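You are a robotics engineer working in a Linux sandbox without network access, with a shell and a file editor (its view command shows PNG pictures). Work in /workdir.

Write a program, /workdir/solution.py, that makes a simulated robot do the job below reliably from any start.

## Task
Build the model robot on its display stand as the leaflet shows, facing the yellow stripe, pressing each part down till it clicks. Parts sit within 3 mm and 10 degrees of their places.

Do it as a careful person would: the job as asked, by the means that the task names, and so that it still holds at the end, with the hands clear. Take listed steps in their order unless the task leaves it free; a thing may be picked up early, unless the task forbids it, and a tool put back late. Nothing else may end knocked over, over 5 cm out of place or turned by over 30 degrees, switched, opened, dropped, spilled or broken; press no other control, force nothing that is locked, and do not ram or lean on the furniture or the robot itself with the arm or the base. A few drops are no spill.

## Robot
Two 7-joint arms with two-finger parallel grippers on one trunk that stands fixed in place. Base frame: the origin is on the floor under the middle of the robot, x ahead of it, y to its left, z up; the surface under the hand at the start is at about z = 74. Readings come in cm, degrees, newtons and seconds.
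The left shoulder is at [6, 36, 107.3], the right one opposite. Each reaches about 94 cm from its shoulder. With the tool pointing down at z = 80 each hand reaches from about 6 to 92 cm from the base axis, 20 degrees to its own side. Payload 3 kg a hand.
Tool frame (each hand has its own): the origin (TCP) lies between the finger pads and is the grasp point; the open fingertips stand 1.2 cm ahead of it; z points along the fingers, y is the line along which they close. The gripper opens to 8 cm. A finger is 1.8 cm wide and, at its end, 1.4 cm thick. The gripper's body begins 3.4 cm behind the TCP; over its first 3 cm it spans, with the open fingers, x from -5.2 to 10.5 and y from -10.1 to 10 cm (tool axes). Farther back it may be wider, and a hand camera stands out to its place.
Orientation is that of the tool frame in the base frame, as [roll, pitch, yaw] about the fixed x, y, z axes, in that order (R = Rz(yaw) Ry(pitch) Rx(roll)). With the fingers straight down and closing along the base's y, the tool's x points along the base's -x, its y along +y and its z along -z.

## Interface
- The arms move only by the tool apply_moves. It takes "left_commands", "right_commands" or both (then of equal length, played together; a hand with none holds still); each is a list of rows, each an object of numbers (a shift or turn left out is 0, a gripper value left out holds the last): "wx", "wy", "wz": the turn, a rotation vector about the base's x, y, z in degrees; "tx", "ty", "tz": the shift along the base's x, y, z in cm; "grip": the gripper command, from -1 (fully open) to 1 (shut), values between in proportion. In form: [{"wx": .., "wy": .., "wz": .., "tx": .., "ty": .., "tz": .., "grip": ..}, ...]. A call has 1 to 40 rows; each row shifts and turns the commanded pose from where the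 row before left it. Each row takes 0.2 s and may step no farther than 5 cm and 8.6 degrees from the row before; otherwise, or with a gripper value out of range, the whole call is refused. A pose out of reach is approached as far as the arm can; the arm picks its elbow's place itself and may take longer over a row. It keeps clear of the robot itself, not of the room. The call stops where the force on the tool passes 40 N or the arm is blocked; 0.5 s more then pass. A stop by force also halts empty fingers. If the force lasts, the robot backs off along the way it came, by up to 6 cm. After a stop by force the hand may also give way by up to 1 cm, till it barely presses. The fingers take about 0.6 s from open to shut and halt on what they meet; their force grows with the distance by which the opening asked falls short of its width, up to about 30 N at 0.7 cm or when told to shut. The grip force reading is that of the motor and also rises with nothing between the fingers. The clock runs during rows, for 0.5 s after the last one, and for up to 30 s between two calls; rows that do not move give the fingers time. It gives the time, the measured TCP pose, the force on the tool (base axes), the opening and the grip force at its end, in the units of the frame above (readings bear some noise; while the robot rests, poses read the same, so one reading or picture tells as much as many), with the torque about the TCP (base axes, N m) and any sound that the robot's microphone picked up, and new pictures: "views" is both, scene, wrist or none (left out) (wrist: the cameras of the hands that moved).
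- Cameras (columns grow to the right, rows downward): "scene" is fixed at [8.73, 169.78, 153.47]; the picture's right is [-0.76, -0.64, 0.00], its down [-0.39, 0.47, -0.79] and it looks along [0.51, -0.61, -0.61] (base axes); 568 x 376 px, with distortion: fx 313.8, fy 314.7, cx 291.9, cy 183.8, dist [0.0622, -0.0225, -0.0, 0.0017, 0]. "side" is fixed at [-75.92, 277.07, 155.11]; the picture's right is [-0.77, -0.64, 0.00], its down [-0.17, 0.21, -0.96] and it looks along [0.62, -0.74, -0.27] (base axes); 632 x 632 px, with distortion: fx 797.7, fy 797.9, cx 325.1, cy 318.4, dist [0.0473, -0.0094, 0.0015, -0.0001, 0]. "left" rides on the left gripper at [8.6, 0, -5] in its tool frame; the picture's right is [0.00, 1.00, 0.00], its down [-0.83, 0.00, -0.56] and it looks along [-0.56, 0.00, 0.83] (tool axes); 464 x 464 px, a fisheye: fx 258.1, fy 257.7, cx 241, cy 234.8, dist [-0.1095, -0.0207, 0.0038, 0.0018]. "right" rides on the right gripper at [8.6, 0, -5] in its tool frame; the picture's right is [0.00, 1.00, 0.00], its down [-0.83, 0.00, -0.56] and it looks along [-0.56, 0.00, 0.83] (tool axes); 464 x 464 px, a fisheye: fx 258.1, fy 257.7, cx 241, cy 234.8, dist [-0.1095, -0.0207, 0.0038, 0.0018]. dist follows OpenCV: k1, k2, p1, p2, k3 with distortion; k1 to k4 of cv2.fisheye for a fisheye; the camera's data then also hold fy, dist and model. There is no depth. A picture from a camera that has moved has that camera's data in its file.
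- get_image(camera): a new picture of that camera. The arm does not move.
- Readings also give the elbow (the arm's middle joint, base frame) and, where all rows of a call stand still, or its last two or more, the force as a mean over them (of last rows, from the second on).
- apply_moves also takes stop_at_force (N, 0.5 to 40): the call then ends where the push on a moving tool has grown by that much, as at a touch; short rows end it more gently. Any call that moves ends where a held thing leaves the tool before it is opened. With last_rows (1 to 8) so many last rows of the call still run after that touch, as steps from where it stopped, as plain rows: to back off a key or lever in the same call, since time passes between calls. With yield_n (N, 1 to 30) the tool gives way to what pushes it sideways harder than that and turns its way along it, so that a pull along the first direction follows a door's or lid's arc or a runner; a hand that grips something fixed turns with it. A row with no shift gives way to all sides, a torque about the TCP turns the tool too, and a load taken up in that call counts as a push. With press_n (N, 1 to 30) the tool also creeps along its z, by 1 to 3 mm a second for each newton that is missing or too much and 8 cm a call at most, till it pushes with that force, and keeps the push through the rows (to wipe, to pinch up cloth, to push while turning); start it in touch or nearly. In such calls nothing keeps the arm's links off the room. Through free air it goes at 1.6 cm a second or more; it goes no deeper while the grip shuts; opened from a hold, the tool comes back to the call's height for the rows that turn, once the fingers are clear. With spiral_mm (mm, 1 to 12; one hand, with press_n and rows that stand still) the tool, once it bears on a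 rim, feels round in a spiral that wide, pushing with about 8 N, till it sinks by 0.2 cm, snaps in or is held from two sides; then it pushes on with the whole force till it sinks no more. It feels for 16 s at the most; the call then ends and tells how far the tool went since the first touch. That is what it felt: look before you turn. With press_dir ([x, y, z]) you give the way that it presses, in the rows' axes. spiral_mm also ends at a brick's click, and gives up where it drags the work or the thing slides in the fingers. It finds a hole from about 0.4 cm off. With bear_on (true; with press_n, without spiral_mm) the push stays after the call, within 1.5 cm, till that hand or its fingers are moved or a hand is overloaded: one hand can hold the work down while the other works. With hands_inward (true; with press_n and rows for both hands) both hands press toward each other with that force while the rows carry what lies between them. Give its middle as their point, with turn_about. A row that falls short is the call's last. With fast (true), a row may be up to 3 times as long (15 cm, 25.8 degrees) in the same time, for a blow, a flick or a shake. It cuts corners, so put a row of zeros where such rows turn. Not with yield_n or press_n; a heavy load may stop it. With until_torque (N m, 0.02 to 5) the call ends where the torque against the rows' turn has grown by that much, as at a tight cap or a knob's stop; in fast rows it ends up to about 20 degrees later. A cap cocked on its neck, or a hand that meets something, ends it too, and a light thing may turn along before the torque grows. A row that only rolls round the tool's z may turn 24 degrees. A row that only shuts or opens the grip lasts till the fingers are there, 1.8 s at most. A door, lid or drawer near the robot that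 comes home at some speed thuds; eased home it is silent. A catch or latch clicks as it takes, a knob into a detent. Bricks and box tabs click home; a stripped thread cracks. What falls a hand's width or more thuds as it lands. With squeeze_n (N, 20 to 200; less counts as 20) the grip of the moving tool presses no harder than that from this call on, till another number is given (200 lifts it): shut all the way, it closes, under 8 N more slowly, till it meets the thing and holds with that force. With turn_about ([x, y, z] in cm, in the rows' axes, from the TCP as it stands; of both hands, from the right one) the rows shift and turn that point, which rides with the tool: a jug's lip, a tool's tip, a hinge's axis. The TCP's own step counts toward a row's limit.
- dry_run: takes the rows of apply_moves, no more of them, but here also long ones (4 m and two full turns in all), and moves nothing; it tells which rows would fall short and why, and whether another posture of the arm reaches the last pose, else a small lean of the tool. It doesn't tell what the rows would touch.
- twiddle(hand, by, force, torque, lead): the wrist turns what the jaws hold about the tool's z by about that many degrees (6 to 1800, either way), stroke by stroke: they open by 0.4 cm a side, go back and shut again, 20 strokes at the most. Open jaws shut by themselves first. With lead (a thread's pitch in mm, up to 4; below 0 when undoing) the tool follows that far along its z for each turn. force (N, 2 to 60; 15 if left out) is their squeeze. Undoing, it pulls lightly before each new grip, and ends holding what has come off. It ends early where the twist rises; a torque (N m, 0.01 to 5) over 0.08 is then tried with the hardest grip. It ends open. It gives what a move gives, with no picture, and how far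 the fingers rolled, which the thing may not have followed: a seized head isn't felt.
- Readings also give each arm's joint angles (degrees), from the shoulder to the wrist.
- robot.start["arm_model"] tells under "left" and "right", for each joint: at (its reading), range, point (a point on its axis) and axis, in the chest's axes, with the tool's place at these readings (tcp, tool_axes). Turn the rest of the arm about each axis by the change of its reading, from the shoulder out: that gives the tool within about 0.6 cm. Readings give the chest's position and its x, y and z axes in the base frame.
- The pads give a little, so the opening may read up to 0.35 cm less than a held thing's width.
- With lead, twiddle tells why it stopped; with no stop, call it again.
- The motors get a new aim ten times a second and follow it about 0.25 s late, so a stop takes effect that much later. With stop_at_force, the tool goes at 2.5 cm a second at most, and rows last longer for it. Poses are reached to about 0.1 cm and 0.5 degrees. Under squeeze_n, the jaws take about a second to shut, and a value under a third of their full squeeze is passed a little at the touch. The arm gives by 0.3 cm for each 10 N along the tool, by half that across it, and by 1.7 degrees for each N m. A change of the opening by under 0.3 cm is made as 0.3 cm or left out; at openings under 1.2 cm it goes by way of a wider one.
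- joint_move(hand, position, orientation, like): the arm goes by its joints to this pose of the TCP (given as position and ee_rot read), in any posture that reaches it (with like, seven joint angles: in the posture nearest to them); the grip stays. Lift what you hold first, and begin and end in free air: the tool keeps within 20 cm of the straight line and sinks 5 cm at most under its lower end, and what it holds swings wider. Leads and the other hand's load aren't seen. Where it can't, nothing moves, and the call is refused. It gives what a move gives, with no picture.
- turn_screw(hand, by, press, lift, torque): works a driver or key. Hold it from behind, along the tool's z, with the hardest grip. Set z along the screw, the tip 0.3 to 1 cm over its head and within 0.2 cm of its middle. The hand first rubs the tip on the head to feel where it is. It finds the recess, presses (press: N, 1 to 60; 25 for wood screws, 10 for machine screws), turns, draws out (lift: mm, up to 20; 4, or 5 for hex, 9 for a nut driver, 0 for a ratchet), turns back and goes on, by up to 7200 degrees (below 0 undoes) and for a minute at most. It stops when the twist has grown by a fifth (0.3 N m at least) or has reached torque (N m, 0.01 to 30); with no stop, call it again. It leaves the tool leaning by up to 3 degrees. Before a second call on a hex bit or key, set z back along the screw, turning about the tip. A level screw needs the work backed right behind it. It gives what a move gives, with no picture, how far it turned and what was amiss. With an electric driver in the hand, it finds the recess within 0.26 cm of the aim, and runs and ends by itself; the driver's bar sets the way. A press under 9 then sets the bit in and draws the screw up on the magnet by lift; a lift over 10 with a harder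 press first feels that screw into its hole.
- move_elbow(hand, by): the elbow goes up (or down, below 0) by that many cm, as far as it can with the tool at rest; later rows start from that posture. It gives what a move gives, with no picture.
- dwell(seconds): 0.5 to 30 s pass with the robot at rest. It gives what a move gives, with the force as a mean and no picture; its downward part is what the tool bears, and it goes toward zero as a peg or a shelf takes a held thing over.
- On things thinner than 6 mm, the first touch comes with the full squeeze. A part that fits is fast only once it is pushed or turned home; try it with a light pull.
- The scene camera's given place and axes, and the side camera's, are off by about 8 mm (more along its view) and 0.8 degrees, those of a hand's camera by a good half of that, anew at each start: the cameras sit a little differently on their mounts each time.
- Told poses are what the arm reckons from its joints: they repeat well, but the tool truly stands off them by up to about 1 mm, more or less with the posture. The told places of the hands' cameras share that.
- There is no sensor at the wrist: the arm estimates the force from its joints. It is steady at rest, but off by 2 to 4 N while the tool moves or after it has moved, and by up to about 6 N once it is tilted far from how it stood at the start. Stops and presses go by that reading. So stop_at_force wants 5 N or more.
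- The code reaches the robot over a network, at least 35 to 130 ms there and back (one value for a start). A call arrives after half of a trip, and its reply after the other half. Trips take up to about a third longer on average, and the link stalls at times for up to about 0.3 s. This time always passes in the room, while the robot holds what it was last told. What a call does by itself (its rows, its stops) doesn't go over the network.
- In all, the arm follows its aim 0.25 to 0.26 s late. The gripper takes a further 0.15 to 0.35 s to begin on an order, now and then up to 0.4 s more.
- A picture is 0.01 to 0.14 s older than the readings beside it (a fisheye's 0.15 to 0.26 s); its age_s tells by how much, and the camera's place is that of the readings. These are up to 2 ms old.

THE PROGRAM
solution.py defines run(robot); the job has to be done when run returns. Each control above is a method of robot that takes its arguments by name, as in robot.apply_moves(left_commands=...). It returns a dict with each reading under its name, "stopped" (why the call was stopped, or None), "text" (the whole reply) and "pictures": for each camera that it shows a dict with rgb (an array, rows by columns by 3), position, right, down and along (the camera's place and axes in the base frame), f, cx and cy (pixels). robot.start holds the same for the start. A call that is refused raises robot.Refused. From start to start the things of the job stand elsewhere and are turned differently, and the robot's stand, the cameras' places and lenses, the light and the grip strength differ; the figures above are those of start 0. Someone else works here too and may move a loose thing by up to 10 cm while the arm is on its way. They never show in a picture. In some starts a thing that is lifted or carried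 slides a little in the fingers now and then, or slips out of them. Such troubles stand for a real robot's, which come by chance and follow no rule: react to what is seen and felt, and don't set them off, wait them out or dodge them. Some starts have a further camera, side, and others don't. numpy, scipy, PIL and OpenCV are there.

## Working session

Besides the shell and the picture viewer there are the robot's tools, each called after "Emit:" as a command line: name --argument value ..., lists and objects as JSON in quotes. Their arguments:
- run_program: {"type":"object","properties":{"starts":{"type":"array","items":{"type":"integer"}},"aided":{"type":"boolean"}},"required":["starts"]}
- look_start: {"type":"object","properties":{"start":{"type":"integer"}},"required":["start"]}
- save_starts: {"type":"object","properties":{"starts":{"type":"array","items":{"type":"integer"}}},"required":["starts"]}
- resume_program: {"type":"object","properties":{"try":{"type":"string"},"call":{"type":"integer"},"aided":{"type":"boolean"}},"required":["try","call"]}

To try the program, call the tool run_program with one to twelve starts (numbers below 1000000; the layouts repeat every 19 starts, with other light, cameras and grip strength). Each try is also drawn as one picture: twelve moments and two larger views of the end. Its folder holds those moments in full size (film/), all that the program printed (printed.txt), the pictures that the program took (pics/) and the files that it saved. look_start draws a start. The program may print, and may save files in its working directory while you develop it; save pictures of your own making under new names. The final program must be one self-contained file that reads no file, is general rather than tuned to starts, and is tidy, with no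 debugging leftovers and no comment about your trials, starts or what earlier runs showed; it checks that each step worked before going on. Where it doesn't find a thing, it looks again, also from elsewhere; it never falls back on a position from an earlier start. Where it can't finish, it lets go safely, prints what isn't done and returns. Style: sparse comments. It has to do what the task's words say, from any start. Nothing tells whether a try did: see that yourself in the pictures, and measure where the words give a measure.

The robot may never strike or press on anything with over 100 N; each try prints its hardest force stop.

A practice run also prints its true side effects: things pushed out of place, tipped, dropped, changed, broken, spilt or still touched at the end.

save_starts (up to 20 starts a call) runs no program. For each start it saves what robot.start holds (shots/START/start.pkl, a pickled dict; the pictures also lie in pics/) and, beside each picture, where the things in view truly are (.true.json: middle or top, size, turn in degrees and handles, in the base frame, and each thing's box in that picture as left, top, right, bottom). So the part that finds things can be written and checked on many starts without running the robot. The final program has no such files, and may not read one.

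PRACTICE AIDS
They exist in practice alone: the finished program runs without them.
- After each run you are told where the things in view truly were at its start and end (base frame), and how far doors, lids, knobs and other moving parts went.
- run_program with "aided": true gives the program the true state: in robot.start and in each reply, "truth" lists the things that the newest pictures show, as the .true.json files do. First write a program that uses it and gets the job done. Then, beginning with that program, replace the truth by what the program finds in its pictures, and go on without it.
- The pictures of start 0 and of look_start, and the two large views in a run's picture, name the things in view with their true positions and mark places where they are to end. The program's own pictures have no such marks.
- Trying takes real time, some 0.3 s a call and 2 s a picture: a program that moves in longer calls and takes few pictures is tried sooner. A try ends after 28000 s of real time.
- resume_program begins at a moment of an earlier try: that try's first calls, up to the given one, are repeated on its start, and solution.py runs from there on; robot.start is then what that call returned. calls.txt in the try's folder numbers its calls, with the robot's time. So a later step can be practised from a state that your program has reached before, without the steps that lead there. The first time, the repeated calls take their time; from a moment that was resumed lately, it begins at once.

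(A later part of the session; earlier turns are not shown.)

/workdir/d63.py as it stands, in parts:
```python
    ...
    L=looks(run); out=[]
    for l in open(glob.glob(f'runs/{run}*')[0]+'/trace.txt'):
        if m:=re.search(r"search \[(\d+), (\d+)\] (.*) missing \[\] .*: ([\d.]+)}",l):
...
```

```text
truly, parts that move: wind-up radio crank turns from 0 (shut) to 360 (open) degrees: -0 at the start, -0 to -0 on the way, -0 at the end; wind-up radio mode switch slides from 0 (shut) to 16 (open) mm: 0 at the start, 0 to 0 on the way, 0 at the end; spares drawer slides from 0 (shut) to 95 (open) mm: 0 at the start, 0 to 0 on the way, 0 at the end; washers drawer slides from 0 (shut) to 95 (open) mm: 0 at the start, 0 to 0 on the way, 0 at the end; calculator plus button slides from 0 (shut) to 2 (open) mm: -0 at the start, -0 to -0 on the way, -0 at the end; calculator clear button slides from 0 (shut) to 2 (open) mm: -0 at the start, -0 to -0 on the way, -0 at the end; calculator zero button slides from 0 (shut) to 2 (open) mm: -0 at the start, -0 to -0 on the way, -0 at the end; calculator equals button slides from 0 (shut) to 2 (open) mm: -0 at the start, -0 to -0 on the way, -0 at the end
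All parts are on the model.
built 13 calls 1059 pictures 153 cpu 310 min 44 MB 276

start 145: the program ran to its end; ended at 1544 s after 979 calls; force stops 0; side effects: none; picture: runs/034_start145/film.png
truly, at the start (base frame, cm): red trimmed leg middle [60.0, 0.4, 76.4], turned -140.0 degrees; green trimmed leg middle [55.8, -12.7, 76.2], turned -180.0 degrees; robot waist middle [68.6, 20.3, 76.0], turned 93.0 degrees; robot chest middle [78.2, 18.7, 77.3], turned -71.0 degrees; robot backpack middle [57.9, 36.5, 75.8], turned -123.0 degrees; red trimmed arm middle [77.1, 29.7, 76.7], turned 172.0 degrees; red shoulder guard middle [60.0, 19.3, 75.6], turned -85.0 degrees; green trimmed arm middle [62.3, -32.2, 76.2], turned 102.0 degrees; green shoulder guard middle [79.6, -40.8, 75.6], turned -173.0 degrees; robot head middle [65.1, -46.1, 76.4], turned -49.0 degrees; yellow beacon middle [76.7, -23.1, 75.5], turned 80.0 degrees; robot shield middle [75.0, -33.8, 75.9], turned -34.0 degrees; robot mallet middle [78.6, -19.4, 75.6], turned -154.0 degrees; blue craft board middle [68.5, -5.0, 76.2], turned -90.0 degrees; display stand middle [72.0, -5.0, 75.8], turned -90.0 degrees; calculator clear button middle [84.1, 14.0, 75.6], slid to -0.0 (shut 0.0, open 0.2)
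truly, at the end (base frame, cm): red trimmed leg middle [71.7, -2.7, 80.0], turned -90.0 degrees; green trimmed leg middle [71.7, -7.3, 80.0], turned -90.0 degrees; robot waist middle [72.2, -5.0, 84.2], turned -90.0 degrees; robot chest middle [73.1, -5.0, 87.3], turned -90.0 degrees; robot backpack middle [75.1, -5.0, 88.3], turned -90.0 degrees; red trimmed arm middle [70.1, -0.3, 86.1], turned -90.0 degrees; red shoulder guard middle [72.3, 0.3, 89.5], turned -90.0 degrees; green trimmed arm middle [70.1, -9.6, 86.1], turned -90.0 degrees; green shoulder guard middle [72.3, -10.3, 89.5], turned -90.0 degrees; robot head middle [72.3, -5.0, 90.7], turned -90.0 degrees; yellow beacon middle [72.3, -5.0, 92.7], turned -112.0 degrees; robot shield middle [67.2, -10.5, 84.5], turned -87.0 degrees; robot mallet middle [67.6, 0.5, 87.3], turned -90.0 degrees; wind-up radio crank middle [76.2, 49.7, 83.9], turned to -0.0 degrees (shut 0.0, open 360.0); spares drawer middle [68.1, -75.4, 102.4], slid to 0.0 (shut 0.0, open 9.5); washers drawer middle [68.1, -75.4, 108.3], slid to 0.0 (shut 0.0, open 9.5)
truly, parts that move: calculator clear button slides from 0 (shut) to 2 (open) mm: -0 at the start, -0 to -0 on the way, -0 at the end; spares drawer slides from 0 (shut) to 95 (open) mm: 0 at the start, 0 to 0 on the way, 0 at the end; washers drawer slides from 0 (shut) to 95 (open) mm: 0 at the start, 0 to 0 on the way, 0 at the end; cells drawer slides from 0 (shut) to 95 (open) mm: -0 at the start, -0 to -0 on the way, -0 at the end; calculator plus button slides from 0 (shut) to 2 (open) mm: -0 at the start, -0 to -0 on the way, -0 at the end; calculator zero button slides from 0 (shut) to 2 (open) mm: -0 at the start, -0 to -0 on the way, -0 at the end; calculator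 equals button slides from 0 (shut) to 2 (open) mm: -0 at the start, -0 to -0 on the way, -0 at the end; wind-up radio crank turns from 0 (shut) to 360 (open) degrees: -0 at the start, -0 to -0 on the way, -0 at the end
All parts are on the model.
built 13 calls 979 pictures 128 cpu 223 min 36 MB 262

start 146: the program ran to its end; ended at 1663 s after 1012 calls; force stops 0; side effects: none; picture: runs/034_start146/film.png
truly, at the start (base frame, cm): red trimmed leg middle [62.5, -3.9, 76.4], turned 28.0 degrees; green trimmed leg middle [77.1, -33.3, 76.3], turned 42.0 degrees; robot waist middle [72.4, 23.7, 76.0], turned 23.0 degrees; robot chest middle [74.7, 15.1, 77.3], turned -86.0 degrees; robot backpack middle [61.9, 28.5, 75.8], turned 44.0 degrees; red trimmed arm middle [72.7, 2.7, 76.7], turned -114.0 degrees; red shoulder guard middle [62.8, 7.5, 75.6], turned 151.0 degrees; green trimmed arm middle [70.7, -24.2, 76.2], turned 130.0 degrees; green shoulder guard middle [62.0, -49.4, 75.6], turned 91.0 degrees; robot head middle [77.2, -44.2, 76.4], turned -115.0 degrees; yellow beacon middle [78.3, -25.1, 75.5], turned -38.0 degrees; robot shield middle [67.8, -52.4, 75.9], turned 36.0 degrees; robot mallet middle [62.4, -34.2, 75.6], turned 7.0 degrees; blue craft board middle [68.5, -10.0, 76.2], turned -90.0 degrees; calculator clear button middle [84.1, 9.0, 75.6], slid to -0.0 (shut 0.0, open 0.2); calculator zero button middle [84.1, 6.3, 75.6], slid to -0.0 (shut 0.0, open 0.2)
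truly, at the end (base frame, cm): red trimmed leg middle [71.6, -7.7, 80.0], turned -90.0 degrees; green trimmed leg middle [71.6, -12.2, 80.0], turned -90.0 degrees; robot waist middle [72.1, -10.0, 84.2], turned -90.0 degrees; robot chest middle [72.9, -10.0, 87.3], turned -90.0 degrees; robot backpack middle [75.0, -10.0, 88.3], turned -90.0 degrees; red trimmed arm middle [70.0, -5.3, 86.1], turned -90.0 degrees; red shoulder guard middle [72.2, -4.7, 89.5], turned -90.0 degrees; green trimmed arm middle [70.0, -14.6, 86.1], turned -90.0 degrees; green shoulder guard middle [72.2, -15.3, 89.5], turned 90.0 degrees; robot head middle [72.2, -10.0, 90.7], turned -90.0 degrees; yellow beacon middle [72.2, -10.0, 92.7], turned 161.0 degrees; robot shield middle [67.1, -15.5, 84.5], turned -90.0 degrees; robot mallet middle [67.5, -4.4, 87.3], turned -90.0 degrees; wind-up radio crank middle [73.9, 45.8, 83.9], turned to -0.0 degrees (shut 0.0, open 360.0); spares drawer middle [68.1, -80.4, 102.4], slid to 0.0 (shut 0.0, open 9.5); washers drawer middle [68.1, -80.4, 108.3], slid to 0.0 (shut 0.0, open 9.5)
truly, parts that move: calculator clear button slides from 0 (shut) to 2 (open) mm: -0 at the start, -0 to -0 on the way, -0 at the end; calculator zero button slides from 0 (shut) to 2 (open) mm: -0 at the start, -0 to -0 on the way, -0 at the end; spares drawer slides from 0 (shut) to 95 (open) mm: 0 at the start, 0 to 0 on the way, 0 at the end; washers drawer slides from 0 (shut) to 95 (open) mm: 0 at the start, 0 to 0 on the way, 0 at the end; calculator plus button slides from 0 (shut) to 2 (open) mm: -0 at the start, -0 to -0 on the way, -0 at the end; calculator equals button slides from 0 (shut) to 2 (open) mm: -0 at the start, -0 to -0 on the way, -0 at the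 end; wind-up radio crank turns from 0 (shut) to 360 (open) degrees: -0 at the start, -0 to -0 on the way, -0 at the end; wind-up radio mode switch slides from 0 (shut) to 16 (open) mm: 0 at the start, 0 to 0 on the way, 0 at the end
All parts are on the model.
built 13 calls 1012 pictures 149 cpu 251 min 40 MB 267

start 147: the program ran to its end; ended at 1831 s after 1041 calls; force stops 0; side effects: none; picture: runs/034_start147/film.png
truly, at the start (base frame, cm): red trimmed leg middle [40.7, -2.3, 76.4], turned 161.0 degrees; green trimmed leg middle [44.5, -11.8, 76.3], turned -83.0 degrees; robot waist middle [51.7, 19.2, 76.0], turned 66.0 degrees; robot chest middle [59.5, 29.6, 77.3], turned -138.0 degrees; robot backpack middle [44.1, 34.8, 75.8], turned -144.0 degrees; red trimmed arm middle [54.6, 9.3, 76.7], turned 136.0 degrees; red shoulder guard middle [46.7, 10.7, 75.6], turned 13.0 degrees; green trimmed arm middle [53.3, -39.9, 76.2], turned -140.0 degrees; green shoulder guard middle [40.6, -29.2, 75.3], turned 90.0 degrees; robot head middle [62.4, -23.9, 76.4], turned -100.0 degrees; yellow beacon middle [46.3, -36.6, 75.6], turned 32.0 degrees; robot shield middle [55.0, -45.9, 75.9], turned -140.0 degrees; robot mallet middle [45.3, -42.7, 75.6], turned -95.0 degrees; robot leaflet middle [77.0, -30.3, 87.3], turned -90.0 degrees; calculator clear button middle [69.1, 14.0, 75.6], slid to -0.0 (shut 0.0, open 0.2); calculator zero button middle [69.1, 11.3, 75.6], slid to -0.0 (shut 0.0, open 0.2)
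truly, at the end (base frame, cm): red trimmed leg middle [56.6, -2.7, 80.0], turned -90.0 degrees; green trimmed leg middle [56.6, -7.3, 80.0], turned -89.0 degrees; robot waist middle [57.1, -5.0, 84.2], turned -90.0 degrees; robot chest middle [58.0, -5.0, 87.3], turned -90.0 degrees; robot backpack middle [60.0, -5.0, 88.4], turned -90.0 degrees; red trimmed arm middle [55.0, -0.3, 86.1], turned -90.0 degrees; red shoulder guard middle [57.2, 0.3, 89.5], turned -90.0 degrees; green trimmed arm middle [55.0, -9.7, 86.1], turned -89.0 degrees; green shoulder guard middle [57.3, -10.3, 89.5], turned 90.0 degrees; robot head middle [57.2, -5.0, 90.7], turned -90.0 degrees; yellow beacon middle [57.2, -5.0, 92.7], turned -66.0 degrees; robot shield middle [52.1, -10.6, 84.5], turned -90.0 degrees; robot mallet middle [52.5, 0.5, 87.3], turned -90.0 degrees; wind-up radio crank middle [61.3, 47.8, 83.9], turned to -0.0 degrees (shut 0.0, open 360.0); spares drawer middle [53.1, -75.4, 102.4], slid to 0.0 (shut 0.0, open 9.5); washers drawer middle [53.1, -75.4, 108.3], slid to 0.0 (shut 0.0, open 9.5)
truly, parts that move: calculator clear button slides from 0 (shut) to 2 (open) mm: -0 at the start, -0 to -0 on the way, -0 at the end; calculator zero button slides from 0 (shut) to 2 (open) mm: -0 at the start, -0 to -0 on the way, -0 at the end; spares drawer slides from 0 (shut) to 95 (open) mm: 0 at the start, 0 to 0 on the way, 0 at the end; washers drawer slides from 0 (shut) to 95 (open) mm: 0 at the start, 0 to 0 on the way, 0 at the end; calculator plus button slides from 0 (shut) to 2 (open) mm: -0 at the start, -0 to -0 on the way, -0 at the end; calculator equals button slides from 0 (shut) to 2 (open) mm: -0 at the start, -0 to -0 on the way, -0 at the end; wind-up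 radio crank turns from 0 (shut) to 360 (open) degrees: -0 at the start, -0 to -0 on the way, -0 at the end; wind-up radio mode switch slides from 0 (shut) to 16 (open) mm: 0 at the start, 0 to 0 on the way, 0 at the end
All parts are on the model.
built 13 calls 1041 pictures 141 cpu 299 min 43 MB 308

start 148: the program ran to its end; ended at 1568 s after 971 calls; force stops 0; side effects: none; picture: runs/034_start148/film.png
truly, at the start (base frame, cm): red trimmed leg middle [48.9, -0.7, 76.4], turned -50.0 degrees; green trimmed leg middle [54.3, -23.2, 76.3], turned -176.0 degrees; robot waist middle [51.1, 10.2, 76.0], turned -175.0 degrees; robot chest middle [64.7, 30.1, 77.3], turned -86.0 degrees; robot backpack middle [70.1, 19.1, 75.9], turned 95.0 degrees; red trimmed arm middle [52.4, 16.2, 76.7], turned -56.0 degrees; red shoulder guard middle [45.2, 31.4, 75.2], turned -3.0 degrees; green trimmed arm middle [62.2, -17.7, 76.2], turned -51.0 degrees; green shoulder guard middle [52.9, -11.5, 75.6], turned 46.0 degrees; robot head middle [68.7, -26.9, 76.4], turned -60.0 degrees; yellow beacon middle [44.4, -10.3, 75.0], turned -170.0 degrees; robot shield middle [68.0, -40.1, 75.7], turned -18.0 degrees; robot mallet middle [43.8, -27.6, 74.9], turned -178.0 degrees; robot leaflet middle [82.9, -18.0, 87.3], turned -90.0 degrees; display stand middle [62.0, 5.0, 75.8], turned -90.0 degrees; blue craft board middle [58.5, 5.0, 76.2], turned -90.0 degrees
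truly, at the end (base frame, cm): red trimmed leg middle [61.7, 7.3, 80.0], turned -90.0 degrees; green trimmed leg middle [61.7, 2.7, 80.0], turned -89.0 degrees; robot waist middle [62.2, 5.0, 84.2], turned -90.0 degrees; robot chest middle [63.0, 5.0, 87.3], turned -90.0 degrees; robot backpack middle [65.1, 5.1, 88.3], turned -90.0 degrees; red trimmed arm middle [60.1, 9.7, 86.1], turned -90.0 degrees; red shoulder guard middle [62.3, 10.3, 89.5], turned -90.0 degrees; green trimmed arm middle [60.1, 0.4, 86.1], turned -90.0 degrees; green shoulder guard middle [62.3, -0.3, 89.5], turned -89.0 degrees; robot head middle [62.3, 5.0, 90.8], turned -90.0 degrees; yellow beacon middle [62.3, 5.1, 92.7], turned 100.0 degrees; robot shield middle [57.2, -0.5, 84.5], turned -88.0 degrees; robot mallet middle [57.6, 10.5, 87.3], turned -91.0 degrees; wind-up radio crank middle [63.1, 57.6, 83.9], turned to -0.0 degrees (shut 0.0, open 360.0); wind-up radio mode switch middle [59.7, 58.8, 77.1], slid to 0.0 (shut 0.0, open 1.6); spares drawer middle [58.1, -65.4, 102.4], slid to 0.0 (shut 0.0, open 9.5)
truly, parts that move: washers drawer slides from 0 (shut) to 95 (open) mm: 0 at the start, 0 to 0 on the way, 0 at the end; calculator plus button slides from 0 (shut) to 2 (open) mm: -0 at the start, -0 to -0 on the way, -0 at the end; calculator clear button slides from 0 (shut) to 2 (open) mm: -0 at the start, -0 to -0 on the way, -0 at the end; calculator zero button slides from 0 (shut) to 2 (open) mm: -0 at the start, -0 to -0 on the way, -0 at the end; calculator equals button slides from 0 (shut) to 2 (open) mm: -0 at the start, -0 to -0 on the way, -0 at the end; wind-up radio crank turns from 0 (shut) to 360 (open) degrees: -0 at the start, -0 to -0 on the way,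 -0 at the end; wind-up radio mode switch slides from 0 (shut) to 16 (open) mm: 0 at the start, 0 to 0 on the way, 0 at the end; spares drawer slides from 0 (shut) to 95 (open) mm: 0 at the start, 0 to 0 on the way, 0 at the end
All parts are on the model.
built 13 calls 971 pictures 142 cpu 227 min 36 MB 297

start 149: the program ran to its end; ended at 1708 s after 1054 calls; force stops 0; side effects: none; picture: runs/034_start149/film.png
truly, at the start (base frame, cm): red trimmed leg middle [66.6, -5.1, 76.4], turned 40.0 degrees; green trimmed leg middle [70.6, -50.0, 76.1], turned -87.0 degrees; robot waist middle [71.2, 19.5, 76.0], turned -90.0 degrees; robot chest middle [67.3, 9.3, 77.3], turned -80.0 degrees; robot backpack middle [72.1, 33.2, 75.8], turned 93.0 degrees; red trimmed arm middle [74.9, 7.4, 76.7], turned -123.0 degrees; red shoulder guard middle [59.9, 25.4, 75.2], turned 162.0 degrees; green trimmed arm middle [71.5, -40.9, 76.2], turned 87.0 degrees; green shoulder guard middle [63.7, -12.4, 75.6], turned -30.0 degrees; robot head middle [70.6, -32.5, 76.4], turned -125.0 degrees; yellow beacon middle [63.1, -43.7, 75.5], turned -37.0 degrees; robot shield middle [71.7, -24.9, 75.9], turned -101.0 degrees; robot mallet middle [61.4, -20.0, 75.3], turned -148.0 degrees; wind-up radio crank middle [80.6, 45.1, 83.9], turned to -0.0 degrees (shut 0.0, open 360.0); blue craft board middle [73.5, -5.0, 76.2], turned -90.0 degrees; display stand middle [77.0, -5.0, 75.8], turned -90.0 degrees
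truly, at the end (base frame, cm): red trimmed leg middle [76.7, -2.7, 80.0], turned -90.0 degrees; green trimmed leg middle [76.7, -7.3, 80.0], turned -90.0 degrees; robot waist middle [77.2, -5.0, 84.2], turned -90.0 degrees; robot chest middle [78.0, -5.0, 87.3], turned -91.0 degrees; robot backpack middle [80.1, -5.0, 88.4], turned -91.0 degrees; red trimmed arm middle [75.1, -0.3, 86.1], turned -90.0 degrees; red shoulder guard middle [77.3, 0.3, 89.5], turned -91.0 degrees; green trimmed arm middle [75.1, -9.7, 86.1], turned -89.0 degrees; green shoulder guard middle [77.3, -10.3, 89.5], turned 89.0 degrees; robot head middle [77.3, -5.0, 90.7], turned -91.0 degrees; yellow beacon middle [77.3, -5.0, 92.7], turned 137.0 degrees; robot shield middle [72.1, -10.5, 84.5], turned -90.0 degrees; robot mallet middle [72.6, 0.5, 87.3], turned 90.0 degrees; wind-up radio crank middle [80.6, 45.1, 83.9], turned to -0.0 degrees (shut 0.0, open 360.0); wind-up radio mode switch middle [77.0, 45.8, 77.1], slid to 0.0 (shut 0.0, open 1.6); spares drawer middle [73.1, -75.4, 102.4], slid to 0.0 (shut 0.0, open 9.5)
truly, parts that move: wind-up radio crank turns from 0 (shut) to 360 (open) degrees: -0 at the start, -0 to -0 on the way, -0 at the end; spares drawer slides from 0 (shut) to 95 (open) mm: 0 at the start, 0 to 0 on the way, 0 at the end; washers drawer slides from 0 (shut) to 95 (open) mm: 0 at the start, 0 to 0 on the way, 0 at the end; cells drawer slides from 0 (shut) to 95 (open) mm: -0 at the start, -0 to -0 on the way, -0 at the end; calculator plus button slides from 0 (shut) to 2 (open) mm: -0 at the start, -0 to -0 on the way, -0 at the end; calculator clear button slides from 0 (shut) to 2 (open) mm: -0 at the start, -0 to -0 on the way, -0 at the end; calculator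 zero button slides from 0 (shut) to 2 (open) mm: -0 at the start, -0 to -0 on the way, -0 at the end; calculator equals button slides from 0 (shut) to 2 (open) mm: -0 at the start, -0 to -0 on the way, -0 at the end
All parts are on the model.
built 13 calls 1054 pictures 147 cpu 228 min 39 MB 260
```

```bash
cd /workdir; grep -E "TROUBLE|ERROR|ARM NEAR|STOP|STAND MOVED|survey|shove|put_down|poke|pop" runs/034*/trace.txt | sed 's/runs\/034_start//; s/\/trace.txt//' | cut -c1-200
```

```text
138:[603]   survey
138:[639]  TROUBLE the beacon is no longer where it was [0.32, 0.32, 0.29]
138:[646]   survey
138:[684]   survey
138:[715]   survey
138:[746]   survey
138:[778]   survey
138:[809]   survey
138:[852]  TROUBLE the beacon does not sit in the right hand as expected [-0.01, 0.24, -0.02]
138:[852]   put_down
138:[855]    STOP row 10 (right hand): the force on the tool changed by as much as was asked [array([1., 0., 3.])]
138:[1074]     heard: snap, pop
138:[1074]    bear 32 at [-0.08  0.03  0.09] F [-3. -0. 18.] snap, pop n 13
139:[548]    STOP row 11 (right hand): the force on the tool changed by as much as was asked [array([-1., -1.,  1.])]
139:[549]  TROUBLE the right hand did not get hold of the beacon [0.38, 0.38, 0.79]
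139:[564]    STOP row 8 (right hand): the force on the tool changed by as much as was asked [array([ 0.,  0., -0.])]
139:[565]  TROUBLE the right hand did not get hold of the beacon [0.31, 0.31, 0.83]
139:[565]   survey
139:[590]   survey
139:[623]   survey
140:[895]    STOP row 10 (right hand): the force on the tool changed by as much as was asked [array([-0., -0.,  0.])]
141:[319]  TROUBLE the backpack slipped out of the right hand []
141:[557]  TROUBLE the head slipped out of the right hand []
141:[702]  TROUBLE the green guard slipped out of the right hand []
142:[62]  TROUBLE the green leg is no longer where it was [0.2, 0.13, -0.6]
144:[125]   survey
144:[696]  TROUBLE the right hand did not arrive []
145:[468]     heard: snap, pop
145:[468]    bear 32 at [-0.02  0.04  0.03] F [-2. -4. 18.] snap, pop n 7
146:[127]  TROUBLE the red leg is no longer where it was [0.3, -0.15, -0.6]
147:[437]  TROUBLE the red arm slipped out of the right hand []
148:[573]   survey
149:[520]     heard: snap, pop
149:[520]    bear 32 at [0.06 0.06 0.02] F [-3.  2. 20.] snap, pop n 11
149:[665]  TROUBLE the green guard is no longer where it was [0.37, 0.37, -0.57]
149:[1008]   poke
```

```bash
cd /workdir; for s in 138 139; do head -1 runs/034_start$s/trace.txt | cut -c1-200; sed -n '/BEACON/,/GREEN GUARD/p' runs/034_start$s/trace.txt | grep -v -E "elbow|rungs" | cut -c1-180; done
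```

```text
[49]   search [1, 2, 3, 4, 5, 6, 7, 8, 9, 10, 11, 12, 13, 14] 13 missing [] best 1.18 off {} 25s
[594] BEACON t 976 cpu 128
[603]   search [92, 93] beacon missing ['beacon'] best 0.55 off {} 4s
[603]   search [92, 93] beacon missing ['beacon'] best 0.57 off {} 6s
[603]   survey
[628]   search [92, 93, 94, 95, 96, 97, 98, 99] beacon missing [] best 0.71 off {'beacon': 0.1} 19s
[635]   search [100, 101] beacon missing [] best 0.65 off {'beacon': 0.1} 2s
[639]  TROUBLE the beacon is no longer where it was [0.32, 0.32, 0.29]
[646]   search [103, 104] beacon missing ['beacon'] best 0.62 off {} 4s
[646]   search [103, 104] beacon missing ['beacon'] best 0.61 off {} 6s
[646]   survey
[670]   search [103, 104, 105, 106, 107, 108, 109, 110] beacon missing ['beacon'] best 0.67 off {} 21s
[677]   search [111, 112] beacon missing [] best 0.56 off {'beacon': 0.1} 6s
[684]   search [113, 114] beacon missing ['beacon'] best 0.53 off {} 4s
[684]   search [113, 114] beacon missing ['beacon'] best 0.64 off {} 7s
[684]   survey
[708]   search [113, 114, 115, 116, 117, 118, 119, 120] 5 missing ['beacon'] best 1.16 off {} 30s
[715]   search [121, 122] beacon missing ['beacon'] best 0.6 off {} 7s
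[715]   survey
[739]   search [121, 122, 123, 124, 125, 126, 127, 128] beacon missing ['beacon'] best 0.7 off {} 24s
[746]   search [129, 130] beacon missing ['beacon'] best 0.61 off {} 8s
[746]   survey
[771]   search [129, 130, 131, 132, 133, 134, 135, 136] beacon missing ['beacon'] best 0.64 off {} 23s
[778]   search [137, 138] beacon missing ['beacon'] best 0.64 off {} 9s
[778]   survey
[802]   search [137, 138, 139, 140, 141, 142, 143, 144] 5 missing ['beacon'] best 1.18 off {} 29s
[809]   search [145, 146] beacon missing ['beacon'] best 0.59 off {} 8s
[809]   survey
[834]   search [145, 146, 147, 148, 149, 150, 151, 152] beacon missing [] best 0.71 off {'beacon': 0.1} 23s
[841]   search [153, 154] beacon missing [] best 0.6 off {'beacon': 0.1} 6s
[850]   seized right close x [-0.08 -0.3  -0.47] [0.2 0.8 0.5] w 1.6 1.44 like [0.33]
[852]  TROUBLE the beacon does not sit in the right hand as expected [-0.01, 0.24, -0.02]
[852]   put_down
[855]    STOP row 10 (right hand): the force on the tool changed by as much as was asked [array([1., 0., 3.])]
[864]   search [157, 158] beacon missing [] best 0.72 off {'beacon': 0.1} 1s
[871]   seized right close x [-0.09 -0.15 -0.53] [0.4 0.6 0.7] w 1.6 1.44 like [0.6]
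[873]    inspect right [160] socket [ 0.01 -0.02  0.01] rot [ 0.  -0.8  0. ] [0.71]
[873]   plan right pass 11.2 tilt 60 4s
[873]   hand_over
[877]    inspect right [161] socket [0.01 0.02 0.01] rot [-0.  -0.5 -0. ] [0.76]
[882]    inspect right [162, 163] socket [ 0.02 -0.08  0.02] rot [0.1 0.8 0.1] [0.82]
[885]   seized left close x [0. 0. 2.] [ 0. -0. -1.] w 1.56 1.34 like [0.82]
[889]    inspect left [164, 165] socket [ 0.03  0.02 -0.05] rot [0.1 2.7 0. ] [0.76]
[891]   plan left seat 0.8 tilt 3 2s
[894]    inspect left [166] socket [0.03 0.   0.04] rot [ 0.  -0.1 -0. ] [1.0]
[894]    stand [-0.04  0.08  0.08] [0.88] pin [-0.    0.03  0.01]
[896]    inspect left [167] socket [-0.    0.01 -0.  ] rot [-0.  0.  0.] [0.84]
[896]    stand [ 0.01 -0.    0.05] [0.91] pin [-0.03  0.   -0.  ]
[909]    bear 4 at [0.02 0.03 0.14] F [ 1. -2.  5.]  n 10
[918]     heard: snap
[918]    bear 32 at [ 0.02  0.09 -0.09] F [-1. -0. 17.] snap n 9
[921] GREEN GUARD t 1724 cpu 488
[49]   search [1, 2, 3, 4, 5, 6, 7, 8, 9, 10, 11, 12, 13, 14] 13 missing [] best 1.27 off {'head': 0.5} 22s
[534] BEACON t 836 cpu 99
[541]   search [85, 86] beacon missing [] best 0.81 off {'beacon': 0.1} 1s
[548]    STOP row 11 (right hand): the force on the tool changed by as much as was asked [array([-1., -1.,  1.])]
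[549]  TROUBLE the right hand did not get hold of the beacon [0.38, 0.38, 0.79]
[557]   search [88, 89] beacon missing [] best 0.88 off {'beacon': 0.1} 2s
[564]    STOP row 8 (right hand): the force on the tool changed by as much as was asked [array([ 0.,  0., -0.])]
[565]  TROUBLE the right hand did not get hold of the beacon [0.31, 0.31, 0.83]
[565]   survey
[590]   search [91, 92, 93, 94, 95, 96] beacon missing ['beacon'] best 0.71 off {} 18s
[590]   survey
[614]   search [97, 98, 99, 100, 101, 102] beacon missing [] best 0.66 off {'beacon': 16.0} 18s
[623]   search [103, 104] beacon missing ['beacon'] best 0.2 off {} 5s
[623]   search [103, 104] beacon missing ['beacon'] best 0.35 off {} 6s
[623]   survey
[647]   search [103, 104, 105, 106, 107, 108, 109, 110] 5 missing [] best 1.29 off {} 27s
[654]   search [111, 112] beacon missing [] best 0.85 off {'beacon': 0.1} 4s
[663]   seized right close z [0.25 1.   0.99] [-0. -1.  0.] w 1.97 1.87 like [0.84]
[665]    inspect right [114] socket [-0.01  0.01 -0.01] rot [-0.1  0.   0.1] [0.9]
[665]   plan right lay 20.3 tilt 4 12s
[665]   lay
[670]    inspect right [115] socket [-0.01  0.04 -0.01] rot [-0.   0.1  0.1] [0.89]
[683]   search [116, 117] beacon missing [] best 1.01 off {'beacon': 0.1} 1s
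[691]   seized left close x [0.26 0.97 1.5 ] [-0.3 -1.   0. ] w 1.6 1.41 like [0.97]
[693]    inspect left [119] socket [-0.    0.   -0.01] rot [ 0.  -0.4 -0. ] [0.82]
[693]   plan left seat 10.0 tilt 90 2s
[696]    inspect left [120] socket [-0.    0.02 -0.  ] rot [-0.  0. -0.] [1.19]
[696]    stand [0.02 0.07 0.58] [0.7] pin [-0.05 -0.02 -0.11]
[699]    inspect left [121] socket [ 0.01 -0.05  0.01] rot [ 0. -0. -0.] [1.1]
[699]    stand [ 0.02 -0.01 -0.15] [0.62] pin [-0.07 -0.03 -0.1 ]
[720]    bear 4 at [-0.    0.04  0.19] F [-1. -1.  6.]  n 17
[730]     heard: snap
[730]    bear 32 at [ 0.04  0.04 -0.03] F [-2.  1. 13.] snap n 10
[733] GREEN GUARD t 1266 cpu 253
```

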